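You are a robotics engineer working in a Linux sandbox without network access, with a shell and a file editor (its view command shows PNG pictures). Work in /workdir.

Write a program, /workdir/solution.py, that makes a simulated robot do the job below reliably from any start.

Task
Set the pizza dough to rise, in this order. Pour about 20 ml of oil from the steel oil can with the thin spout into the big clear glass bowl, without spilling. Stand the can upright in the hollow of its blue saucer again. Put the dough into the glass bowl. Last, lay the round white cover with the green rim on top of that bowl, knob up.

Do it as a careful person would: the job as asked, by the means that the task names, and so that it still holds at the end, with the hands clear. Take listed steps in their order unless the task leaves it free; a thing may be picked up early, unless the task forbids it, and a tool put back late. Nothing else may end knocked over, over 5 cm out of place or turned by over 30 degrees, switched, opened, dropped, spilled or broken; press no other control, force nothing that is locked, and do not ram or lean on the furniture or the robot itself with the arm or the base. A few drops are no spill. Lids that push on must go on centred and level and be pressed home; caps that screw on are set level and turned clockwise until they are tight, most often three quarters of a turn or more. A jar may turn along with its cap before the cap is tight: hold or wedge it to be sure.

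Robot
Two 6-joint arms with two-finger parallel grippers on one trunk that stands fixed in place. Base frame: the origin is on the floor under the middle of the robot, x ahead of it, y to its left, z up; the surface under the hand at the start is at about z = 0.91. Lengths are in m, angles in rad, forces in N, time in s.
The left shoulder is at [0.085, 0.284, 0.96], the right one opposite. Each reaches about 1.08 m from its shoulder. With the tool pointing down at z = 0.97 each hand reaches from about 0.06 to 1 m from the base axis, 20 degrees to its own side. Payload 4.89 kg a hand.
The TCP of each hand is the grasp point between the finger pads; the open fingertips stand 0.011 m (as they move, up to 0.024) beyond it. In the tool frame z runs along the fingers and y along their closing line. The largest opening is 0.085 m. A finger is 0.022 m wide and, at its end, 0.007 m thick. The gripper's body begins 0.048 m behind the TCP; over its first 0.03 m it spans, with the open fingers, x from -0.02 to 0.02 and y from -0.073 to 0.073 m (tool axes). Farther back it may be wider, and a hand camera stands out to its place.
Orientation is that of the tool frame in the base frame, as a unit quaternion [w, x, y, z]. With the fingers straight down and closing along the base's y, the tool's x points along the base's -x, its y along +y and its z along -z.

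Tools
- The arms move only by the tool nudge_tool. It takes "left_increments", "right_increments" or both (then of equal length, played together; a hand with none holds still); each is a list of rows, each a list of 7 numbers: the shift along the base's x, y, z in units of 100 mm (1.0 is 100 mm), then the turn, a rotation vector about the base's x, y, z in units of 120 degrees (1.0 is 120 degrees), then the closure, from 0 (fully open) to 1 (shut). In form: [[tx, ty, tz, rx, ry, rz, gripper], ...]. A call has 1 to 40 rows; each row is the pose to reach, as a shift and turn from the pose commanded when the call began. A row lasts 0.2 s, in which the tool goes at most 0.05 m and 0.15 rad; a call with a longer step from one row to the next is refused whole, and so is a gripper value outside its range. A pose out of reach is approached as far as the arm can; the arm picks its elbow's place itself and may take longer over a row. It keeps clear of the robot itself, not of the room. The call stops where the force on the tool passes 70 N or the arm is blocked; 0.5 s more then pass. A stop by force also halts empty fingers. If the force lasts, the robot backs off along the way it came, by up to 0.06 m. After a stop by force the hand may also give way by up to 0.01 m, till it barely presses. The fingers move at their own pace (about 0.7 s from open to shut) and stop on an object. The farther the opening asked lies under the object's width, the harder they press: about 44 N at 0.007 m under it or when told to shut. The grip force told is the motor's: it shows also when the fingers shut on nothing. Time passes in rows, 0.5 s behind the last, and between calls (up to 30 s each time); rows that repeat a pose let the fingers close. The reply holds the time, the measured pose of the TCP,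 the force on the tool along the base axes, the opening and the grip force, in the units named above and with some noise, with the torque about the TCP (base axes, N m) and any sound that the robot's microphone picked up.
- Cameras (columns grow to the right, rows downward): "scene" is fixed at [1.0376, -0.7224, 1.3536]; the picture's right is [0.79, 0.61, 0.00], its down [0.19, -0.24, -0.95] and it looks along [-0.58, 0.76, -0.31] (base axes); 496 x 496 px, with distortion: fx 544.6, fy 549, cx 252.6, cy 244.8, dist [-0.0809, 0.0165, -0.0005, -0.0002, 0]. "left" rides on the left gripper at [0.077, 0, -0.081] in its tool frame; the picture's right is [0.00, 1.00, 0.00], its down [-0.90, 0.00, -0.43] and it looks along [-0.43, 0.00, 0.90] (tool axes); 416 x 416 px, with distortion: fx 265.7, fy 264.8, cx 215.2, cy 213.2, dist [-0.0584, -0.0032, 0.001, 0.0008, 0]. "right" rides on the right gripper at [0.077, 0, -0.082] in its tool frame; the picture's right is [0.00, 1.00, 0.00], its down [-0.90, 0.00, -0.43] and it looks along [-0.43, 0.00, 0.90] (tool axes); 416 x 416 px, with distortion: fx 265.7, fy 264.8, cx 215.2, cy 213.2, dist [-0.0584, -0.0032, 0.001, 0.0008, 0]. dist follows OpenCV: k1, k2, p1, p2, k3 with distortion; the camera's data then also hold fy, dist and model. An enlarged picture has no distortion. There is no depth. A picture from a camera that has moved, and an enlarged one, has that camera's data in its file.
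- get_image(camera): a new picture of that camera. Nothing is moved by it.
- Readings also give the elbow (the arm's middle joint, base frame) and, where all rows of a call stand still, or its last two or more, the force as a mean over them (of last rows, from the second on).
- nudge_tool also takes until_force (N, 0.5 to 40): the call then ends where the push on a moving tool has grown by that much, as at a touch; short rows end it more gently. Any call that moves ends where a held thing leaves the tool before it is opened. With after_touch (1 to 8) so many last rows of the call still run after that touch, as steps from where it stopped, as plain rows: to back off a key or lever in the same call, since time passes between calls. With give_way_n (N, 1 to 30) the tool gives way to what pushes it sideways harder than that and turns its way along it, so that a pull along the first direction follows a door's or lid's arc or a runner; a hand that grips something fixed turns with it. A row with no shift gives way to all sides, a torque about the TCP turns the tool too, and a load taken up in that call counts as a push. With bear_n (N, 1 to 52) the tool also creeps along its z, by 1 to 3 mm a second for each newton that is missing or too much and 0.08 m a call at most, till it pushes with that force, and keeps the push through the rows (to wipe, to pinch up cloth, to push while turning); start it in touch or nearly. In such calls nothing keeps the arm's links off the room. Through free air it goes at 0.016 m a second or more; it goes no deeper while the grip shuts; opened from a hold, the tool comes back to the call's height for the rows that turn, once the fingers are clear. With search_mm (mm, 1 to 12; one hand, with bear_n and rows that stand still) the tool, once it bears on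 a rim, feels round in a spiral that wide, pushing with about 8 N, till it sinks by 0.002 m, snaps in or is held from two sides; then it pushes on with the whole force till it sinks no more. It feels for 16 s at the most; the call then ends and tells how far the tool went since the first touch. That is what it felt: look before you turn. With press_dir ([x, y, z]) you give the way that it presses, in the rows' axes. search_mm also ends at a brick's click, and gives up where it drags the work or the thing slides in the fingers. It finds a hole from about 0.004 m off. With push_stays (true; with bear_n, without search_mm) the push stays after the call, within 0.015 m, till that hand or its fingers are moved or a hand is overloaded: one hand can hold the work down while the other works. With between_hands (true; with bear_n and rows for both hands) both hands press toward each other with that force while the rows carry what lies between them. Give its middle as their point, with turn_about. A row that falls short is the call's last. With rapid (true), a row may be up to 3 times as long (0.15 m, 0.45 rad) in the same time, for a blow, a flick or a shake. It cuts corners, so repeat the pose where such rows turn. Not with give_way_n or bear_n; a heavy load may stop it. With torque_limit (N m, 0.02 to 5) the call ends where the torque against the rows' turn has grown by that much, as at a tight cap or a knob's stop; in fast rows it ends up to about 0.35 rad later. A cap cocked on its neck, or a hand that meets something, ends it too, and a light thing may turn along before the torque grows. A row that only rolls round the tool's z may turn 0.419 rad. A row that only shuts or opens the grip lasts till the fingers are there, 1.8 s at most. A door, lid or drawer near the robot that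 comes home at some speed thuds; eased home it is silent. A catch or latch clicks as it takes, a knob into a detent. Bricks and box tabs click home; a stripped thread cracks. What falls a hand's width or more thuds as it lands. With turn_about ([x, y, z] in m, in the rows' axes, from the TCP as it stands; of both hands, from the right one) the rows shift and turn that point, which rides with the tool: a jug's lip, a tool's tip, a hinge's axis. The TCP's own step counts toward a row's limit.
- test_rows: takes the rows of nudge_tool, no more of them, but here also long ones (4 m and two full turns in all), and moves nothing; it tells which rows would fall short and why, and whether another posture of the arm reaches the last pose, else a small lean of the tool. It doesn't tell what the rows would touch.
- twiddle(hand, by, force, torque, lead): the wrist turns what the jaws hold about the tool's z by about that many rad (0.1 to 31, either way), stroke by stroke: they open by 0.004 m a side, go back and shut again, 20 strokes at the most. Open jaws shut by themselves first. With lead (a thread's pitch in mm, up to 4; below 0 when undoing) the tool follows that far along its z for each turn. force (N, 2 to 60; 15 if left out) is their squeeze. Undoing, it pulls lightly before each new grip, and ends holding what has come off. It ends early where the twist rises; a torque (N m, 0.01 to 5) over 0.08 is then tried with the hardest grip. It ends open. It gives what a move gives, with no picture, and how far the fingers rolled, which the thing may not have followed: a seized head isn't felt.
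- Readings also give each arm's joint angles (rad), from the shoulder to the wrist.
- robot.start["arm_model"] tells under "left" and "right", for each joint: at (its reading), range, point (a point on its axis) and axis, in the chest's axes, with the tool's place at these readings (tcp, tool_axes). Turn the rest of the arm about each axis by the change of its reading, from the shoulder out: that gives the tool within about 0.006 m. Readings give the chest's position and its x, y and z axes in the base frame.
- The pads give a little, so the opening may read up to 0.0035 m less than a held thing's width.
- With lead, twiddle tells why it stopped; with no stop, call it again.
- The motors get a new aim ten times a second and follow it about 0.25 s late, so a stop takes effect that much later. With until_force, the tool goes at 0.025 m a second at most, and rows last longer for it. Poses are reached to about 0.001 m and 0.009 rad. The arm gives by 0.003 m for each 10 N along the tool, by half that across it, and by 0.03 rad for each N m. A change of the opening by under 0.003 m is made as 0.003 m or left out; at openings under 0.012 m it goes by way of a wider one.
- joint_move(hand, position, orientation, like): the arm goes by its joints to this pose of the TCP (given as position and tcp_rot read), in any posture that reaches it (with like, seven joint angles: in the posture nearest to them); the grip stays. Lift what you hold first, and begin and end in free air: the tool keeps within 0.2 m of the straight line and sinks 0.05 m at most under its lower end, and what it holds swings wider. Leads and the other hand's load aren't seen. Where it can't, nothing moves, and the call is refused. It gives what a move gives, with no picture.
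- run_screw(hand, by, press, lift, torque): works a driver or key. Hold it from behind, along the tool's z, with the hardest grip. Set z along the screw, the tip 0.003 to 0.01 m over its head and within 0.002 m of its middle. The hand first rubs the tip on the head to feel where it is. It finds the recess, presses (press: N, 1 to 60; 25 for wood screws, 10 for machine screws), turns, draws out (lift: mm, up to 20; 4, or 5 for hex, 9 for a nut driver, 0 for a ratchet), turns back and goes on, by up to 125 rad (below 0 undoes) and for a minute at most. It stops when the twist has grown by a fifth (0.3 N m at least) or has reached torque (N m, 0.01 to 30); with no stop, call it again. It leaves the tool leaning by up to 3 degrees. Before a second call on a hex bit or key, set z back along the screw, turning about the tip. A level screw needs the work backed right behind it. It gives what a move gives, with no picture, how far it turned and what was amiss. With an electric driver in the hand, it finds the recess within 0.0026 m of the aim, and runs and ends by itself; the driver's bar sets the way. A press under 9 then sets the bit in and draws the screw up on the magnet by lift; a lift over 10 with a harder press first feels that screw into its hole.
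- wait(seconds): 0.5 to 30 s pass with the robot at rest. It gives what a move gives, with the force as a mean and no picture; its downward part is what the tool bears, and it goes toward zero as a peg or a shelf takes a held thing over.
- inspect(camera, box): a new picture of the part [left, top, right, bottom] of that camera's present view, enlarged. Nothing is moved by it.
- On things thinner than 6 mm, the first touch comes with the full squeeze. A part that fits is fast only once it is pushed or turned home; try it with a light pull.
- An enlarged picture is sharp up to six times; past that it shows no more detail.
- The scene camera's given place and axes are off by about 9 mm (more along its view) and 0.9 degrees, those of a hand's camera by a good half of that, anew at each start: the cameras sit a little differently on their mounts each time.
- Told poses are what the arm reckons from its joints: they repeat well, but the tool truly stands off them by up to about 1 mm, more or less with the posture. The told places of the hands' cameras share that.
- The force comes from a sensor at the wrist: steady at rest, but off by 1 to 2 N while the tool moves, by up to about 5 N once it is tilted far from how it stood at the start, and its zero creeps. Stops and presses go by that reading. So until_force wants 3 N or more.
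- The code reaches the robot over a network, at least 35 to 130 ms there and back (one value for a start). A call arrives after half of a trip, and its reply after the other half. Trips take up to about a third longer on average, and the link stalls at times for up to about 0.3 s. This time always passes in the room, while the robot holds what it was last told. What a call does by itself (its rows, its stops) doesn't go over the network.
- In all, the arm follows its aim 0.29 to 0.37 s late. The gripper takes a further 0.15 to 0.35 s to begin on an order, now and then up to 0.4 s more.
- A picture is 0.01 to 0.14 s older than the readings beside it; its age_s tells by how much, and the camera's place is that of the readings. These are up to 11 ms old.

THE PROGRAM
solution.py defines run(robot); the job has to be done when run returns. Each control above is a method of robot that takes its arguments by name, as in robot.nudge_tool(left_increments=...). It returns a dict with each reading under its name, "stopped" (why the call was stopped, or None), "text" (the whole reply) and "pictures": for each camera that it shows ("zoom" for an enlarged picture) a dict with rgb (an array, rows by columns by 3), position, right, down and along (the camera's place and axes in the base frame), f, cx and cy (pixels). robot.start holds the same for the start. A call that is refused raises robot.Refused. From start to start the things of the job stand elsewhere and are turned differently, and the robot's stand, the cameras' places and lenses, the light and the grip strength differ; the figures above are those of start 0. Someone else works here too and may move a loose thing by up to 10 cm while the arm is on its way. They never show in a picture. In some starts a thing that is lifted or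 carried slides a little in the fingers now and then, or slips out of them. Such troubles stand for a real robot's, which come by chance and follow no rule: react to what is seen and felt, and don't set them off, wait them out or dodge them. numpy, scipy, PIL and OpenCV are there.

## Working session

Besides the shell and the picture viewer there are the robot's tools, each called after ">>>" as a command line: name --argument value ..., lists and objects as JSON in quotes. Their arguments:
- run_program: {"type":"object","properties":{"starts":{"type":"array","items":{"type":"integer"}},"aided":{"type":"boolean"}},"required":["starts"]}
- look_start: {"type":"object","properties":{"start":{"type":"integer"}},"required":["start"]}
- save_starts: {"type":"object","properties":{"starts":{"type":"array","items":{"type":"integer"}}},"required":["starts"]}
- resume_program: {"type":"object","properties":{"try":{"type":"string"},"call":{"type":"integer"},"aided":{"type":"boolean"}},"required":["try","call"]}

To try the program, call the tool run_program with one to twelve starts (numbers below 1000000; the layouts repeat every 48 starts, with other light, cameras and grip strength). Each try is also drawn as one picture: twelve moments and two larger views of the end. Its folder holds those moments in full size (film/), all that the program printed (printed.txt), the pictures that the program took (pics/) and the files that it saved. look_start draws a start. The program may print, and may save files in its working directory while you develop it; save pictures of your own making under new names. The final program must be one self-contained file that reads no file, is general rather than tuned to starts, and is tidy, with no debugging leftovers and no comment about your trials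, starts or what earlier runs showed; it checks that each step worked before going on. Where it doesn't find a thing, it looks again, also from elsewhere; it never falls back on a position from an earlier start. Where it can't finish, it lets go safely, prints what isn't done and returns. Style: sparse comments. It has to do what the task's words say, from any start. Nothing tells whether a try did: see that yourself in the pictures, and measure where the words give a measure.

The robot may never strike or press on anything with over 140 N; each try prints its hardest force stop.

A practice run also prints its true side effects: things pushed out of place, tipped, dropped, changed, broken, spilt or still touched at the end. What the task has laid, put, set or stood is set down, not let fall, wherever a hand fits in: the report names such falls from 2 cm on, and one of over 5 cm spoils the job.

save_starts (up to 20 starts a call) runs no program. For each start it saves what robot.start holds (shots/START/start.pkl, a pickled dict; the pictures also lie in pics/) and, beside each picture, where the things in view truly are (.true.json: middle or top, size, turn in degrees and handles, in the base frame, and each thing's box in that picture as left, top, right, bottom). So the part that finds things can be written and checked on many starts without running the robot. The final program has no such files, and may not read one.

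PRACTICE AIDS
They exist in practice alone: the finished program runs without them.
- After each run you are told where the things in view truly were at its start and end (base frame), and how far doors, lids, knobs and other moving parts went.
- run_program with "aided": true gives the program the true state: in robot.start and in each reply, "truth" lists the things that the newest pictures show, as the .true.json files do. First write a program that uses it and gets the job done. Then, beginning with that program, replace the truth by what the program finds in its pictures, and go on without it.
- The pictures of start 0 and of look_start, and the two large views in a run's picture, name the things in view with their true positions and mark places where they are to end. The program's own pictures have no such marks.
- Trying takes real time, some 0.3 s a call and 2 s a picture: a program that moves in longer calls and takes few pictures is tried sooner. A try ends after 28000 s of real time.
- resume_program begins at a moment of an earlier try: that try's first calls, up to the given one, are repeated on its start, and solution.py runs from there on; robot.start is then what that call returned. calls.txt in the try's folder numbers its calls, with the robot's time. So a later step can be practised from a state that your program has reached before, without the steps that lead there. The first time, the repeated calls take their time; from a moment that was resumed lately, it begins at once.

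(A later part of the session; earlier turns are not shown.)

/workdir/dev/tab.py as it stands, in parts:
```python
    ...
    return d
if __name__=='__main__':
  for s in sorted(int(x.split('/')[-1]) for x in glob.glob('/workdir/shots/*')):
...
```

View /workdir/dev/m.png

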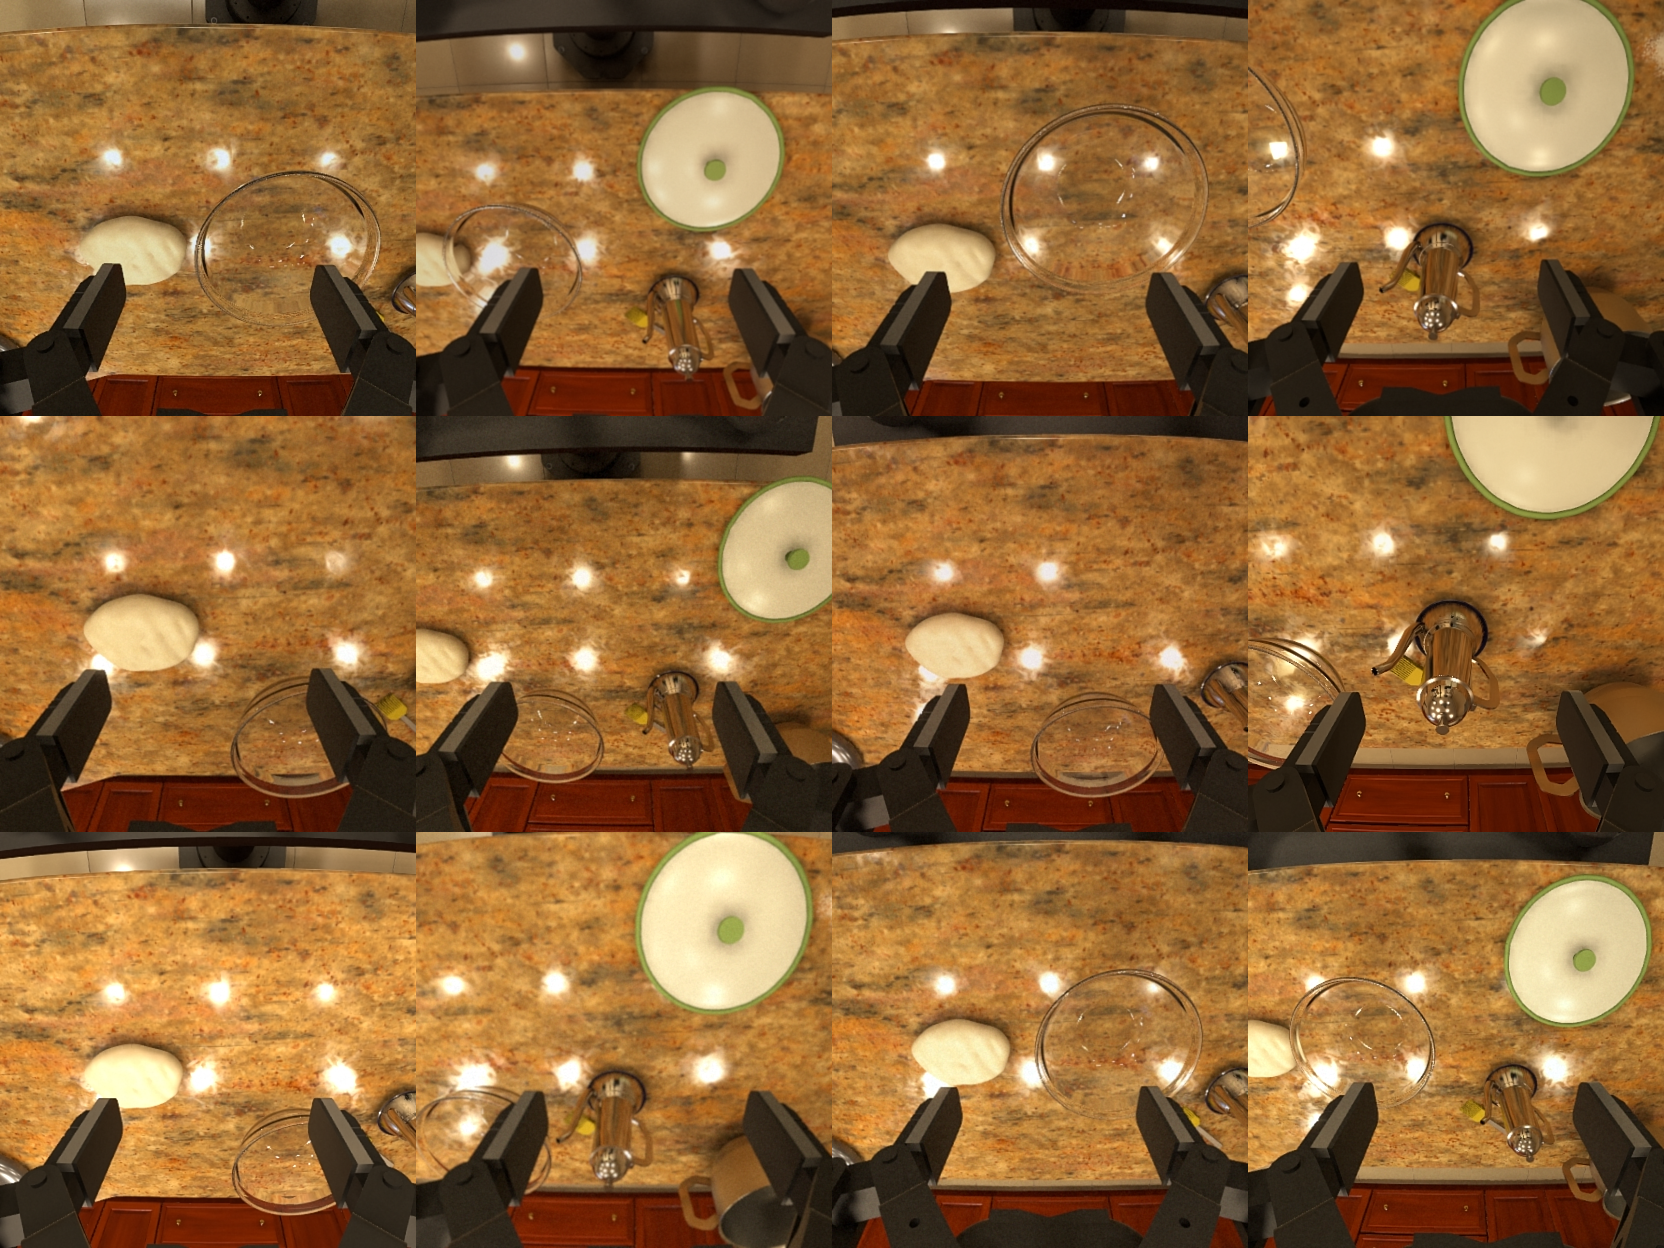

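View /workdir/dev/m2.png

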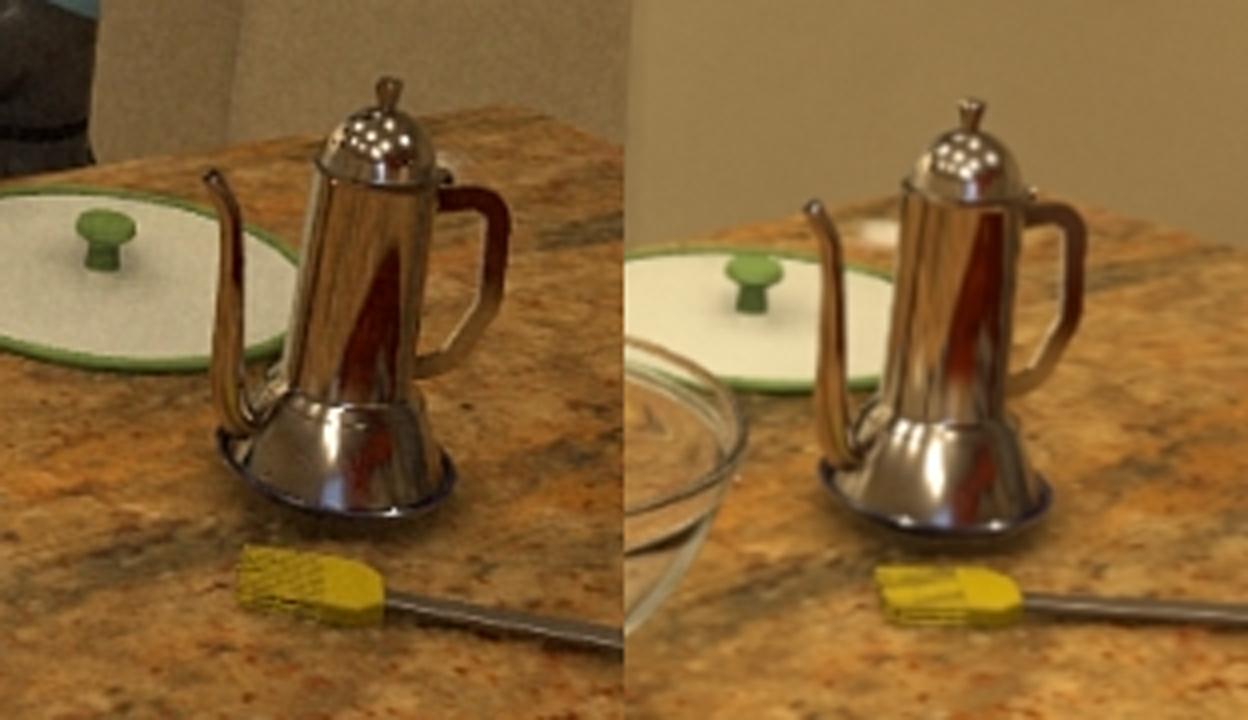

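```bash
cd /workdir && cat > dev/base.py <<'E'
import pickle, time
import numpy as np, cv2
from scipy.spatial.transform import Rotation as Rot

DOWN = np.diag([-1.0, 1.0, -1.0])
def rv(axis, a): return Rot.from_rotvec(np.asarray(axis, float) * a).as_matrix()
def rz(a): return rv([0, 0, 1], a)
def ry(a): return rv([0, 1, 0], a)
def rx(a): return rv([1, 0, 0], a)
D = np.radians

class Rec:
    def __init__(s, robot):
        s.r = robot; s.log = [('start', {}, robot.start)]; s.start = robot.start; s.Refused = robot.Refused
    def __getattr__(s, n):
        f = getattr(s.r, n)
        def g(**k):
            o = f(**k); s.log.append((n, k, o)); return o
        return g
    def save(s):
        pickle.dump(s.log, open('log.pkl', 'wb'))

class Bot:
    def __init__(s, robot):
        s.r = robot; s.last = robot.start
        s.g = {h: (0.0 if robot.start[h + '_finger_force'] < 3 else 1.0) for h in ('left', 'right')}
    def pose(s, h):
        q = s.last[h + '_tcp_rot']
        return np.array(s.last[h + '_position']), Rot.from_quat([q[1], q[2], q[3], q[0]]).as_matrix()
    def move(s, h, p=None, R=None, g=None, step=0.04, turn=0.13, hold=0, **k):
        p0, R0 = s.pose(h)
        if g is not None: s.g[h] = g
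        d = np.zeros(3) if p is None else np.array(p) - p0
        w = np.zeros(3) if R is None else Rot.from_matrix(R @ R0.T).as_rotvec()
        n = int(max(1, np.ceil(np.linalg.norm(d) / step), np.ceil(np.linalg.norm(w) / turn)))
        n = min(n, 40 - hold)
        rows = [[*(d * 10 * t), *(w / D(120) * t), s.g[h]] for t in list(np.arange(1, n + 1) / n) + [1] * hold]
        s.last = s.r.nudge_tool(**{h + '_increments': [[float(x) for x in r] for r in rows]}, **k)
        if s.last['stopped']: print('STOP', s.last['stopped'])
        return s.last
    def show(s, h, tag=''):
        l = s.last
        print(tag, l['clock'], *[l[h + '_' + k] for k in ('position', 'ft_force', 'wrist_torque', 'grip_width', 'finger_force', 'joint angles')])
    def wait(s, t):
        s.last = s.r.wait(seconds=t); return s.last
    def pic(s, c):
        o = s.r.get_image(camera=c); s.o = o
        return o['pictures'][c]
    def zoom(s, c, box):
        o = s.r.inspect(camera=c, box=[int(x) for x in box]); s.o = o
        return o['pictures']['zoom']

def project(pic, P):
    P = np.asarray(P, float) - pic['position']
    z = P @ pic['along']; x = P @ pic['right'] / z; y = P @ pic['down'] / z
    k1, k2, p1, p2, k3 = pic.get('dist', np.zeros(5))
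    r2 = x * x + y * y; g = 1 + r2 * (k1 + r2 * (k2 + r2 * k3))
    xd = x * g + 2 * p1 * x * y + p2 * (r2 + 2 * x * x); yd = y * g + p1 * (r2 + 2 * y * y) + 2 * p2 * x * y
    return np.stack([pic['f'] * xd + pic['cx'], pic.get('fy', pic['f']) * yd + pic['cy']], -1)
def boxat(pic, P, half):
    u, v = project(pic, P); n = pic['rgb'].shape[0]
    r = min(n / 2, half * pic['f'] / ((np.array(P) - pic['position']) @ pic['along']))
    u = np.clip(u, r, n - r); v = np.clip(v, r, n - r)
    return [u - r, v - r, u + r, v + r]
def tr(o):
    return {t['name']: t for t in o['truth']}
def run(robot):
    rec = Rec(robot)
    try: main(Bot(rec))
    finally: rec.save()
E
cat > dev/e1.py <<'E'
def main(b):
    t0=time.time()
    T = tr(b.last); print(T)
    can = np.array(T['oil can lid']['centre']); can[2] = 1.02
    sc = b.last['pictures']['scene']
    z = b.zoom('scene', boxat(sc, can, 0.13)); print({k: (v if k != 'rgb' else v.shape) for k, v in z.items()}); print(b.o['text']); print(list(b.o))
    b.zoom('scene', boxat(sc, T['pizza dough']['centre'], 0.1))
    b.zoom('scene', boxat(sc, T['glass mixing bowl']['centre'], 0.14))
    print('t', time.time()-t0)
    d = np.array(T['pizza dough']['centre'])
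    b.move('right', [d[0], d[1], 1.12]); b.show('right'); print(b.last['text'], list(b.last), list(b.last['pictures']))
    b.pic('right')
    yaw = D(T['steel oil can']['yaw'] + 90)
    R = rz(yaw) @ ry(D(-60)) @ DOWN
    tcp = np.array([can[0], can[1], 1.035])
    b.move('left', tcp - R[:, 2] * 0.16 + [0, 0, 0.05], R); b.show('left'); b.pic('left')
    b.move('left', tcp - rz(yaw)[:, 0] * 0.14 + [0, 0, 0.02], R); b.show('left'); p = b.pic('left')
    b.zoom('left', boxat(p, can, 0.12))
    b.move('left', tcp - rz(yaw)[:, 0] * 0.07, R); b.show('left'); b.pic('left')
    print('t', time.time()-t0)
    for i in range(6):
        b.wait(1); b.show('left', 'w')
    print(b.last['text'])
    b.move('left', tcp, R, step=0.01); b.show('left'); b.pic('left')
    b.move('left', g=1, hold=3); b.show('left'); b.pic('left')
    b.move('left', tcp + [0, 0, 0.12], step=0.015); b.show('left'); b.pic('left')
    print('t', time.time()-t0)
    for i in range(10):
        b.wait(1); b.show('left', 'w')
    for i in range(6):
        b.wait(5); b.show('left', 'w5')
    print('t', time.time()-t0)
    b.pic('scene')
    b.zoom('scene', boxat(sc, can+[0,0,0.06], 0.19)); print(tr(b.o))
E
cat dev/base.py dev/e1.py > solution.py
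```

```text
(no output)
```

>>> run_program --starts '[7]' --aided true

```text
start 7: the program ran to its end; ended at 74 s after 42 calls; force stops 0; side effects: oil can is still touched; picture: runs/002_start7/film.png
truly, at the start (base frame, m): steel oil can middle [0.663, 0.223, 0.998], turned -114.0 degrees; glass mixing bowl middle [0.421, -0.069, 0.965], turned 84.0 degrees; saucer top [0.665, 0.228, 0.914], turned -90.0 degrees; pizza dough middle [0.568, -0.321, 0.933]; round bowl cover middle [0.407, 0.263, 0.929], turned -5.0 degrees; glass bowl rim top [0.421, -0.069, 1.02], turned 84.0 degrees; oil can lid middle [0.665, 0.228, 1.094], turned to -0.0 degrees (shut 0.0, open 105.0); blue saucer middle [0.665, 0.228, 0.92], turned -90.0 degrees; brush bristles middle [0.733, 0.139, 0.916], turned to 1.7 degrees (shut -60.0, open 60.0); silicone basting brush middle [0.789, 0.205, 0.916], turned -130.0 degrees
truly, at the end (base frame, m): steel oil can middle [0.662, 0.224, 1.118], turned -114.0 degrees; glass mixing bowl middle [0.421, -0.069, 0.965], turned 84.0 degrees; saucer top [0.665, 0.228, 0.914], turned -90.0 degrees; pizza dough middle [0.568, -0.321, 0.933]; round bowl cover middle [0.407, 0.263, 0.929], turned -5.0 degrees; glass bowl rim top [0.421, -0.069, 1.02], turned 84.0 degrees; oil can lid middle [0.664, 0.229, 1.214], turned to -0.0 degrees (shut 0.0, open 105.0); blue saucer middle [0.665, 0.228, 0.92], turned -90.0 degrees; brush bristles middle [0.733, 0.139, 0.916], turned to 1.7 degrees (shut -60.0, open 60.0); silicone basting brush middle [0.789, 0.205, 0.916], turned -130.0 degrees; steel mixer bowl middle [0.839, 0.494, 0.994], turned -82.0 degrees
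truly, parts that move: oil can lid turns from 0 (shut) to 105 (open) degrees: -0 at the start, -0 to -0 on the way, -0 at the end; brush bristles turns from -60 (shut) to 60 (open) degrees: 1.7 at the start, 1.7 to 1.7 on the way, 1.7 at the end
46, 0.2288, 1.1547] [0.3, -1.0, -3.4] [0.23, 0.13, 0.05] 0.0616 44.4 [-0.068, 0.021, 0.0, 2.066, 3.086, 1.152, -0.257]
w5 57.6 [0.6646, 0.2288, 1.1547] [0.1, -1.0, -3.4] [0.22, 0.11, 0.06] 0.0616 44.8 [-0.068, 0.021, 0.0, 2.066, 3.086, 1.152, -0.257]
w5 63.1 [0.6646, 0.2288, 1.1547] [0.2, -1.1, -3.2] [0.23, 0.13, 0.06] 0.0616 44.6 [-0.068, 0.021, 0.0, 2.066, 3.086, 1.152, -0.257]
w5 68.7 [0.6646, 0.2288, 1.1547] [0.0, -0.8, -3.2] [0.22, 0.13, 0.04] 0.0616 44.2 [-0.068, 0.021, 0.0, 2.066, 3.086, 1.152, -0.257]
w5 74.2 [0.6646, 0.2288, 1.1547] [0.1, -0.9, -3.2] [0.22, 0.13, 0.04] 0.0616 44.7 [-0.068, 0.021, 0.0, 2.066, 3.086, 1.152, -0.257]
t 123.743887424469
{'steel oil can': {'name': 'steel oil can', 'centre': [0.662, 0.224, 1.118], 'size': [0.151, 0.104, 0.169], 'yaw': -114.0, 'tilt': 0, 'foot_top_z': [1.034, 1.203]}, 'glass mixing bowl': {'name': 'glass mixing bowl', 'centre': [0.421, -0.069, 0.965], 'size': [0.25, 0.25, 0.111], 'yaw': 84.0, 'tilt': 0, 'foot_top_z': [0.91, 1.021]}, 'saucer': {'name': 'saucer', 'top': [0.665, 0.228, 0.914], 'size': [0.068, 0.068], 'yaw': -90.0}, 'pizza dough': {'name': 'pizza dough', 'centre': [0.568, -0.321, 0.933], 'corners': [[0.62, -0.263, 0.933], [0.537, -0.238, 0.934], [0.52, -0.378, 0.932], [0.589, -0.405, 0.925]], 'top_z': 0.961}, 'round bowl cover': {'name': 'round bowl cover', 'centre': [0.407, 0.263, 0.929], 'size': [0.281, 0.279, 0.041], 'yaw': -5.0, 'tilt': 0, 'foot_top_z': [0.908, 0.949]}, 'glass bowl rim': {'name': 'glass bowl rim', 'top': [0.421, -0.069, 1.02], 'size': [0.04, 0.04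], 'yaw': 84.0}, 'oil can lid': {'name': 'oil can lid', 'centre': [0.664, 0.229, 1.214], 'handles': [[0.664, 0.229, 1.242]], 'moves': 'turns', 'axis': [-0.91, 0.41, 0.0], 'pivot': [0.678, 0.26, 1.203], 'now': -0.0, 'shut_open': [0.0, 105.0]}, 'blue saucer': {'name': 'blue saucer', 'centre': [0.665, 0.228, 0.92], 'size': [0.119, 0.119, 0.02], 'yaw': -90.0, 'tilt': 0, 'foot_top_z': [0.91, 0.93]}, 'brush bristles': {'name': 'brush bristles', 'centre': [0.733, 0.139, 0.916], 'moves': 'turns', 'axis': [0.76, -0.65, 0.0], 'pivot': [0.745, 0.153, 0.917], 'now': 1.7, 'shut_open': [-60.0, 60.0]}, 'silicone basting brush': {'name': 'silicone basting brush', 'centre': [0.789, 0.205, 0.916], 'size': [0.136, 0.041, 0.013], 'yaw': -130.0, 'tilt': 0, 'foot_top_z': [0.91, 0.923]}, 'steel mixer bowl': {'name': 'steel mixer bowl', 'centre': [0.839, 0.494, 0.994], 'size': [0.272, 0.216, 0.167], 'yaw': -82.0, 'tilt': 0, 'foot_top_z': [0.91, 1.077]}}
```

```bash
cd /workdir; ls runs runs/002_start7 runs/002_start7/*/; cut -c1-400 runs/002_start7/printed.txt; cut -c1-150 runs/002_start7/calls.txt | head -20
```

```text
runs:
002_start7

runs/002_start7:
calls.txt
film
film.png
log.pkl
pics
printed.txt
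solution.py

runs/002_start7/film/:
00_0s.png
01_5s.png
02_17s.png
03_23s.png
04_29s.png
05_41s.png
06_46s.png
07_58s.png
08_63s.png
09_69s.png
10_74s.png
11_74s.png

runs/002_start7/pics/:
000_left.json
000_left.png
000_right.json
000_right.png
000_scene.json
000_scene.png
001_zoom.json
001_zoom.png
002_zoom.json
002_zoom.png
003_zoom.json
003_zoom.png
005_right.json
005_right.png
008_left.json
008_left.png
010_left.json
010_left.png
011_zoom.json
011_zoom.png
013_left.json
013_left.png
023_left.json
023_left.png
026_left.json
026_left.png
028_left.json
028_left.png
054_scene.json
054_scene.png
055_zoom.json
055_zoom.png
{'steel oil can': {'name': 'steel oil can', 'centre': [0.663, 0.223, 0.998], 'size': [0.151, 0.104, 0.169], 'yaw': -114.0, 'tilt': 0, 'foot_top_z': [0.914, 1.083]}, 'glass mixing bowl': {'name': 'glass mixing bowl', 'centre': [0.421, -0.069, 0.965], 'size': [0.25, 0.25, 0.111], 'yaw': 84.0, 'tilt': 0, 'foot_top_z': [0.91, 1.021]}, 'saucer': {'name': 'saucer', 'top': [0.665, 0.228, 0.914], 'size': 
{'position': array([ 1.2911, -0.3885,  1.389 ]), 'right': array([0.3712, 0.9285, 0.    ]), 'down': array([ 0.3158, -0.1263, -0.9404]), 'along': array([-0.8732,  0.3491, -0.3401]), 'f': 1620.2, 'cx': -377.3, 'cy': 118.3, 'age_s': 0.041, 'rgb': (496, 496, 3)}
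3.60 times; it has an f, cx and cy of its own
['stopped', 'text', '3.60 times; it has an f, cx and cy of its own', 'truth', 'pictures']
t 2.925056219100952
 2.7 [0.5679, -0.3211, 1.1203] [-0.1, -0.3, -0.4] [0.02, -0.02, 0.0] 0.0852 0.0 [-0.072, 0.021, 0.0, 1.606, 1.623, 1.567, -0.072]
clock: 2.7
left_position: [0.485, 0.2809, 1.2308]
left_tcp_rot: [0.0, 0.0, 1.0, 0.0]
left_ft_force: [0.5, 0.0, -0.2]
left_wrist_torque: [-0.01, 0.06, 0.0]
left_grip_width: 0.0852
left_finger_force: 0.1
left_joint angles: [0.012, -0.129, 0.0, 1.464, 1.335, 1.571, 0.012]
left_elbow: [0.0052, 0.4138, 1.381]
right_position: [0.5679, -0.3211, 1.1203]
right_tcp_rot: [-0.003, 0.0, 1.0, 0.003]
right_ft_force: [-0.1, -0.3, -0.4]
right_wrist_torque: [0.02, -0.02, 0.0]
right_grip_width: 0.0852
right_finger_force: 0.0
right_joint angles: [-0.072, 0.021, 0.0, 1.606, 1.623, 1.567, -0.072]
right_elbow: [0.07, -0.4139, 1.385]
right joints allow a turn about the tool's z of: [3.142, -2.967]
chest position: [0.0003, -0.0001, 0.96]
chest axes: [[1.0, 0.0, -0.0001], [0.0, 1.0, 0.0], [0.0001, 0.0, 1.0]] ['stopped', 'text', 'clock', 'left_position', 'left_tcp_rot', 'left_ft_force', 'left_wrist_torque', 'left_grip_width', 'left_finger_force', 'left_joint angles', 'left_elbow', 'right_position', 'right_tcp_rot', 'right_ft_force', 'right_wrist_torque', 'right_grip_width', 'right_finger_force', 'right_joint angles', 'right_elbow', 
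 5.3 [0.5381, 0.2844, 1.165] [0.0, -0.6, 1.1] [0.16, 0.11, 0.05] 0.0852 0.1 [-0.304, -0.405, 0.0, 2.349, 2.857, 0.963, -0.415]
 6.7 [0.5374, 0.2847, 1.056] [-0.3, -1.2, 1.7] [0.26, 0.18, 0.1] 0.0852 0.0 [-0.305, -0.185, 0.0, 2.55, 3.279, 0.96, -0.415]
 7.9 [0.6008, 0.2567, 1.0346] [0.5, -1.0, 1.4] [0.21, 0.2, 0.06] 0.0852 0.0 [-0.164, 0.08, 0.0, 2.4, 3.444, 1.077, -0.319]
t 21.75263738632202
w 9.5 [0.6007, 0.2566, 1.0343] [-0.3, -1.2, 1.7] [0.25, 0.18, 0.12] 0.0852 0.0 [-0.164, 0.082, 0.0, 2.4, 3.447, 1.075, -0.318]
w 11.1 [0.6007, 0.2566, 1.0343] [0.0, -1.5, 1.8] [0.28, 0.2, 0.12] 0.0852 0.0 [-0.164, 0.082, 0.0, 2.4, 3.447, 1.075, -0.318]
w 12.6 [0.6007, 0.2566, 1.0343] [0.2, -1.0, 1.4] [0.22, 0.19, 0.08] 0.0852 0.0 [-0.164, 0.082, 0.0, 2.4, 3.447, 1.075, -0.318]
w 14.1 [0.6007, 0.2566, 1.0343] [0.0, -1.3, 1.4] [0.23, 0.17, 0.1] 0.0852 0.0 [-0.164, 0.082, 0.0, 2.4, 3.447, 1.075, -0.318]
w 15.7 [0.6007, 0.2566, 1.0343] [0.4, -1.1, 1.5] [0.23, 0.22, 0.08] 0.0852 0.0 [-0.164, 0.082, 0.0, 2.4, 3.447, 1.075, -0.318]
w 17.4 [0.6007, 0.2566, 1.0343] [0.0, -1.1, 1.7] [0.24, 0.2, 0.1] 0.0852 0.1 [-0.164, 0.082, 0.0, 2.4, 3.447, 1.075, -0.318]
clock: 17.4
left_position: [0.6007, 0.2566, 1.0343]
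left_tcp_rot: [0.488, 0.18, 0.848, -0.104]
left_ft_force: [0.0, -1.1, 1.7]
left_mean force: [0.04, -1.27, 1.56]
left_wrist_torque: [0.24, 0.2, 0.1]
left_grip_width: 0.0852
left_finger_force: 0.1
left_joint angles: [-0.164, 0.082, 0.0, 2.4, 3.447, 1.075, -0.318]
left_elbow: [0.0961, 0.419, 1.384]
right_position: [0.5677, -0.3208, 1.1203]
right_tcp_rot: [-0.001, 0.0, 1.0, 0.002]
right_ft_force: [0.2, -0.6, -0.2]
right_mean force: [0.21, -0.62, -0.32]
right_wrist_torque: [0.1, 0.04, 0.01]
right_grip_width: 0.0852
right_finger_force: 0.1
right_joint angles: [-0.07, 0.021, 0.0, 1.607, 1.625, 1.567, -0.07]
right_elbow: [0.0691, -0.4139, 1.3848]
chest position: [0.0002, -0.0001, 0.96]
chest axes: [[1.0, 0.0, 0.0], [0.0, 1.0, 0.0], [0.0, 0.0, 1.0]]
 19.7 [0.6656, 0.2277, 1.0351] [-0.8, -0.4, 1.5] [0.17, 0.12, 0.05] 0.0852 0.1 [-0.066, 0.239, 0.0, 2.21, 3.447, 1.154, -0.255]
 22.8 [0.6655, 0.2277, 1.0349] [-0.4, -0.2, 1.7] [0.17, 0.17, -0.01] 0.0616 44.2 [-0.066, 0.241, 0.0, 2.21, 3.447, 1.154, -0.255]
 25.4 [0.6645, 0.2289, 1.1546] [0.1, -1.1, -3.1] [0.23, 0.14, 0.07] 0.0616 44.6 [-0.068, 0.021, 0.0, 2.066, 3.084, 1.152, -0.257]
t 49.48695135116577
w 27.0 [0.6646, 0.2288, 1.1547] [0.0, -1.3, -3.1] [0.24, 0.14, 0.1] 0.0616 44.3 [-0.068, 0.021, 0.0, 2.066, 3.086, 1.152, -0.257]
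w 28.5 [0.6646, 0.2289, 1.1547] [0.3, -0.7, -3.3] [0.2, 0.13, 0.03] 0.0616 44.4 [-0.068, 0.021, 0.0, 2.066, 3.086, 1.152, -0.257]
w 30.1 [0.6646, 0.2288, 1.1547] [0.0, -0.8, -3.2] [0.21, 0.12, 0.04] 0.0616 44.2 [-0.068, 0.021, 0.0, 2.066, 3.086, 1.152, -0.257]
w 31.6 [0.6646, 0.2289, 1.1547] [0.4, -1.0, -3.4] [0.21, 0.13, 0.05] 0.0616 44.7 [-0.068, 0.021, 0.0, 2.066, 3.086, 1.152, -0.257]
w 33.2 [0.6646, 0.2288, 1.1547] [0.3, -1.1, -3.3] [0.22, 0.14, 0.05] 0.0616 45.0 [-0.068, 0.021, 0.0, 2.066, 3.086, 1.152, -0.257]
w 34.7 [0.6646, 0.2288, 1.1547] [0.1, -0.9, -3.1] [0.22, 0.15, 0.05] 0.0616 44.4 [-0.068, 0.021, 0.0, 2.066, 3.086, 1.152, -0.257]
w 36.3 [0.6646, 0.2288, 1.1547] [0.3, -1.2, -3.4] [0.23, 0.13, 0.09] 0.0616 44.8 [-0.068, 0.021, 0.0, 2.066, 3.086, 1.152, -0.257]
w 37.8 [0.6646, 0.2288, 1.1547] [0.1, -1.1, -3.3] [0.23, 0.13, 0.07] 0.0616 44.7 [-0.068, 0.021, 0.0, 2.066, 3.086, 1.152, -0.257]
w 39.4 [0.6646, 0.2288, 1.1547] [0.3, -1.0, -3.5] [0.22, 0.11, 0.05] 0.0616 43.5 [-0.068, 0.021, 0.0, 2.066, 3.086, 1.152, -0.257]
w 40.9 [0.6646, 0.2288, 1.1547] [0.0, -0.7, -3.3] [0.2, 0.11, 0.04] 0.0616 43.9 [-0.068, 0.021, 0.0, 2.066, 3.086, 1.152, -0.257]
w5 46.5 [0.6646, 0.2289, 1.1547] [0.1, -1.0, -3.2] [0.22, 0.14, 0.05] 0.0616 44.7 [-0.068, 0.021, 0.0, 2.066, 3.086, 1.152, -0.257]
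w5 52.0 [0.6646, 0.2288, 1.1547] [0.3, -1.0, -3.4] [0.23, 0.13, 0.05] 0.0616 44.4 [-0.068, 0.021, 0.0, 2.066, 3.086, 1.152, -0.257]
w5 57.6 [0.6646, 0.2288, 1.1547] [0.1, -1.0, -3.4] [0.22, 0.11, 0.06] 0.0616 44.8 [-0.068, 0.021, 0.0, 2.066, 3.086, 1.152, -0.257]
w5 63.1 [0.6646, 0.2288, 1.1547] [0.2, -1.1, -3.2] [0.23, 0.13, 0.06] 0.0616 44.6 [-0.068, 0.021, 0.0, 2.066, 3.086, 1.152, -0.257]
w5 68.7 [0.6646, 0.2288, 1.1547] [0.0, -0.8, -3.2] [0.22, 0.13, 0.04] 0.0616 44.2 [-0.068, 0.021, 0.0, 2.066, 3.086, 1.152, -0.257]
w5 74.2 [0.6646, 0.2288, 1.1547] [0.1, -0.9, -3.2] [0.22, 0.13, 0.04] 0.0616 44.7 [-0.068, 0.021, 0.0, 2.066, 3.086, 1.152, -0.257]
t 123.743887424469
{'steel oil can': {'name': 'steel oil can', 'centre': [0.662, 0.224, 1.118], 'size': [0.151, 0.104, 0.169], 'yaw': -114.0, 'tilt': 0, 'foot_top_z': [1.034, 1.203]}, 'glass mixing bowl': {'name': 'glass mixing bowl', 'centre': [0.421, -0.069, 0.965], 'size': [0.25, 0.25, 0.111], 'yaw': 84.0, 'tilt': 0, 'foot_top_z': [0.91, 1.021]}, 'saucer': {'name': 'saucer', 'top': [0.665, 0.228, 0.914], 'size': 
1 0.1 s inspect
2 0.1 s inspect
3 0.2 s inspect
4 2.7 s nudge_tool
5 2.8 s get_image
6 5.3 s nudge_tool
7 5.3 s get_image
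8 6.7 s nudge_tool
9 6.7 s get_image
10 6.8 s inspect
11 7.9 s nudge_tool
12 7.9 s get_image
13 9.5 s wait
14 11.1 s wait
15 12.6 s wait
16 14.1 s wait
17 15.7 s wait
18 17.4 s wait
19 19.7 s nudge_tool
20 20.0 s get_image
```

View /workdir/runs/002_start7/film.png

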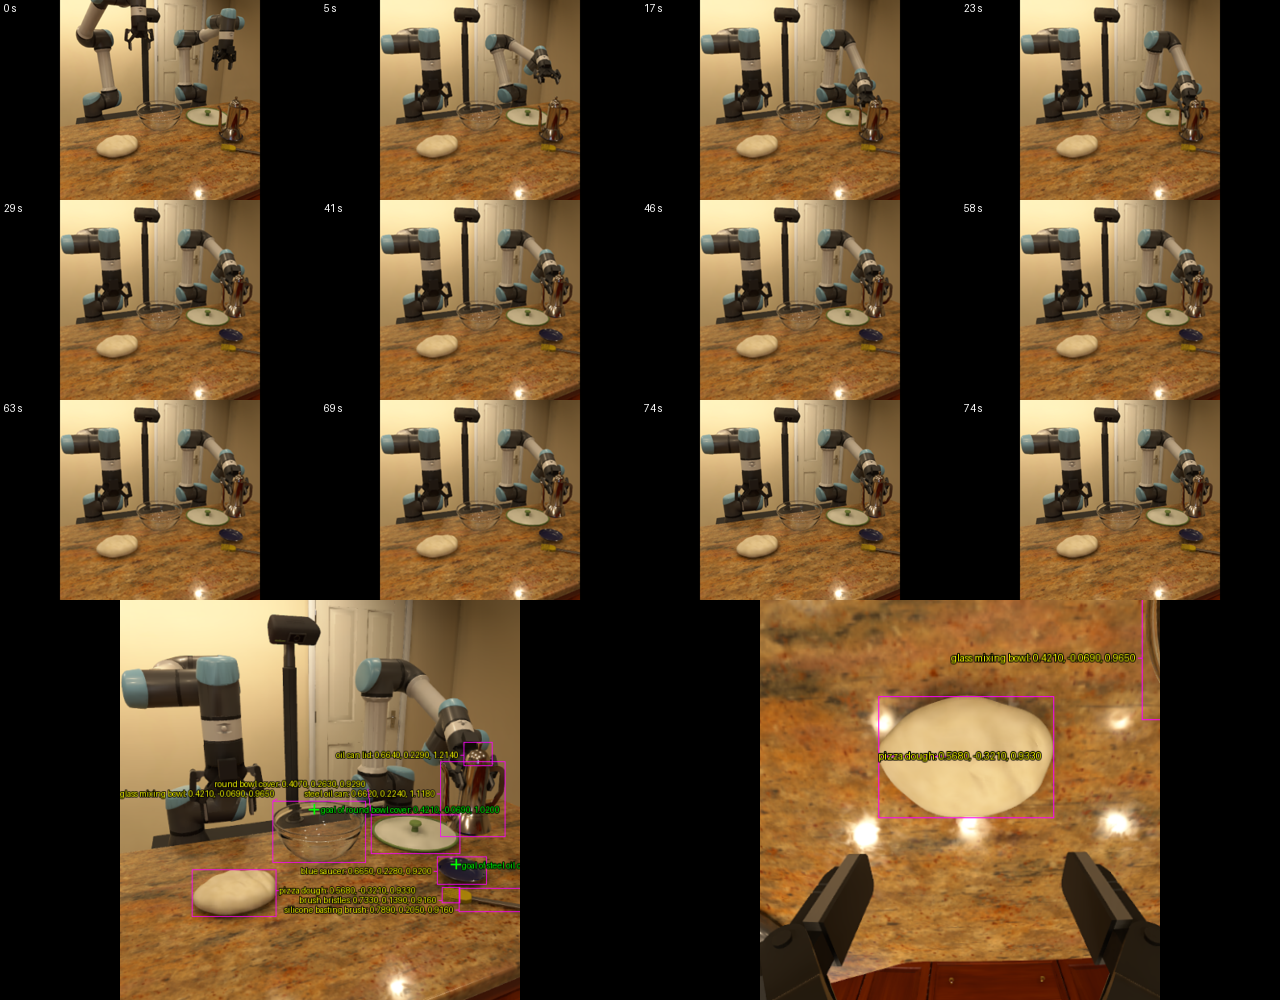

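```bash
cd /workdir && cat > dev/mont.py <<'E'
import sys,cv2,numpy as np,glob
def mont(ims,cols,out='/workdir/dev/m.png',size=496):
    ims=[cv2.resize(i,(size,int(size*i.shape[0]/i.shape[1])),interpolation=cv2.INTER_AREA if i.shape[1]>size else cv2.INTER_CUBIC) for i in ims]
    h=max(i.shape[0] for i in ims)
    ims=[np.pad(i,((0,h-i.shape[0]),(0,0),(0,0))) for i in ims]
    while len(ims)%cols: ims.append(np.zeros_like(ims[0]))
    cv2.imwrite(out,np.vstack([np.hstack(ims[i:i+cols]) for i in range(0,len(ims),cols)]))
def lab(im,t):
    im=np.ascontiguousarray(im); cv2.putText(im,t,(3,14),0,0.5,(0,0,0),3); cv2.putText(im,t,(3,14),0,0.5,(255,255,255),1); return im
if __name__=='__main__':
    cols=int(sys.argv[1]); size=int(sys.argv[2])
    mont([lab(cv2.imread(f),f.split('/')[-1]) for f in sys.argv[3:]],cols,size=size)
E
P=runs/002_start7/pics; python3 dev/mont.py 4 496 $P/{001,002,003,005,008,010,011,013,023,026,028,055}*.png
python3 -c "
import pickle
L=pickle.load(open('runs/002_start7/log.pkl','rb'))
for n,k,o in L:
    if n=='wait': print(o['clock'],k,o['left_mean force'],o['right_mean force'])
print([ (n,list(o['pictures'])) for n,k,o in L][:8])
print([o['text'] for n,k,o in L if n=='get_image'][0])
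"
```

```text
9.5 {'seconds': 1} [0.1, -1.28, 1.59] [0.24, -0.65, -0.31]
11.1 {'seconds': 1} [0.08, -1.27, 1.6] [0.22, -0.65, -0.32]
12.6 {'seconds': 1} [0.05, -1.25, 1.58] [0.21, -0.62, -0.32]
14.1 {'seconds': 1} [0.02, -1.26, 1.58] [0.2, -0.62, -0.31]
15.7 {'seconds': 1} [0.05, -1.25, 1.59] [0.23, -0.62, -0.33]
17.4 {'seconds': 1} [0.04, -1.27, 1.56] [0.21, -0.62, -0.32]
27.0 {'seconds': 1} [0.2, -0.91, -3.28] [0.2, -0.6, -0.38]
28.5 {'seconds': 1} [0.26, -0.92, -3.32] [0.19, -0.62, -0.37]
30.1 {'seconds': 1} [0.24, -0.92, -3.31] [0.16, -0.64, -0.35]
31.6 {'seconds': 1} [0.22, -0.91, -3.34] [0.16, -0.69, -0.35]
33.2 {'seconds': 1} [0.24, -0.93, -3.28] [0.18, -0.67, -0.37]
34.7 {'seconds': 1} [0.26, -0.94, -3.33] [0.16, -0.66, -0.36]
36.3 {'seconds': 1} [0.29, -0.94, -3.29] [0.14, -0.65, -0.35]
37.8 {'seconds': 1} [0.27, -0.96, -3.3] [0.14, -0.64, -0.33]
39.4 {'seconds': 1} [0.27, -0.96, -3.28] [0.14, -0.62, -0.33]
40.9 {'seconds': 1} [0.26, -0.95, -3.33] [0.18, -0.64, -0.35]
46.5 {'seconds': 5} [0.23, -0.95, -3.32] [0.18, -0.6, -0.33]
52.0 {'seconds': 5} [0.27, -0.98, -3.35] [0.18, -0.57, -0.3]
57.6 {'seconds': 5} [0.28, -1.0, -3.35] [0.21, -0.55, -0.31]
63.1 {'seconds': 5} [0.27, -0.99, -3.34] [0.23, -0.56, -0.41]
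68.7 {'seconds': 5} [0.25, -1.0, -3.33] [0.27, -0.59, -0.5]
74.2 {'seconds': 5} [0.27, -1.0, -3.33] [0.29, -0.63, -0.5]
[('start', ['scene', 'right', 'left']), ('inspect', ['zoom']), ('inspect', ['zoom']), ('inspect', ['zoom']), ('nudge_tool', []), ('get_image', ['right']), ('nudge_tool', []), ('get_image', ['left'])]
taken
```

View /workdir/dev/m.png

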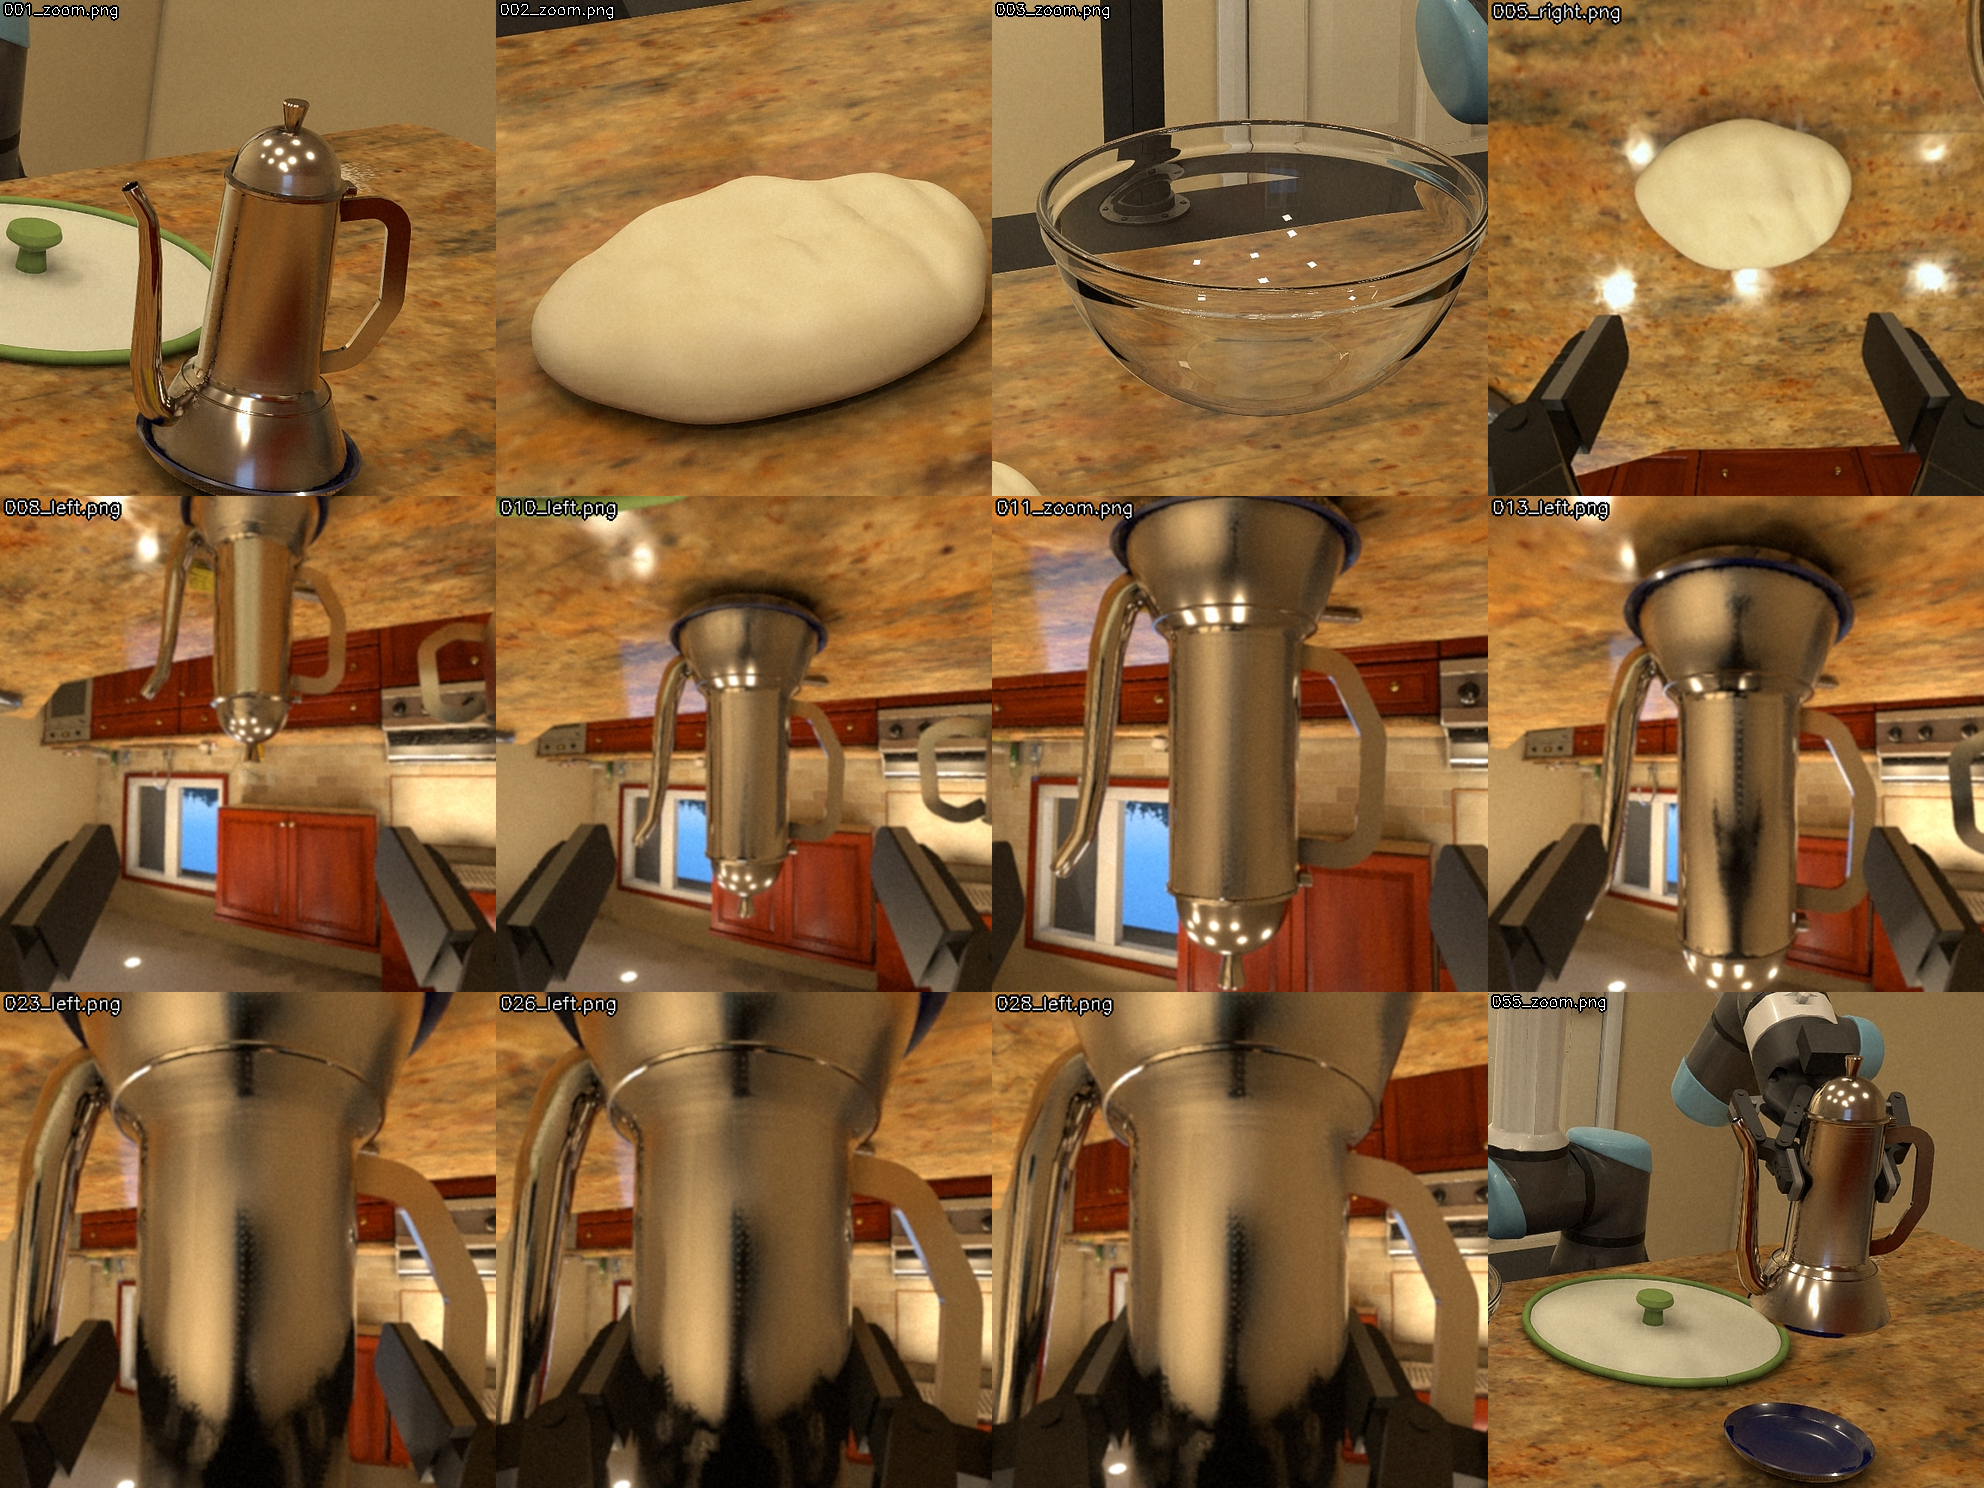

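```bash
cd /workdir && cat > dev/ortho.py <<'E'
import sys; sys.path.insert(0,'/workdir/dev')
from base import *
from mont import *
L=pickle.load(open('runs/002_start7/log.pkl','rb'))
pics=[p for n,k,o in L[1:] for p in o['pictures'].values()]
a=D(-114); e=np.array([np.cos(a),np.sin(a),0]); c=np.array([0.665,0.228,0.914])
s,h=np.meshgrid(np.arange(100,-90,-0.25)/1000,np.arange(230,-15,-0.25)/1000)
out=[]
for p in (pics[0],pics[6]):
    uv=project(p,c+s[...,None]*e+h[...,None]*[0,0,1]).astype(np.float32)
    im=cv2.remap(p['rgb'][...,::-1].copy(),uv[...,0],uv[...,1],cv2.INTER_CUBIC)
    for x in range(-80,101,20): 
        u=int((100-x)*4); cv2.line(im,(u,0),(u,2000),(255,255,0),1); cv2.putText(im,str(x),(u+2,12),0,0.4,(255,255,255))
    for x in range(0,230,20): 
        u=int((230-x)*4); cv2.line(im,(0,u),(2000,u),(255,255,0),1); cv2.putText(im,str(x),(2,u-2),0,0.4,(255,255,255))
    out.append(im)
cv2.imwrite('dev/m.png',np.hstack(out))
E
python3 dev/ortho.py
```

```text
(no output)
```

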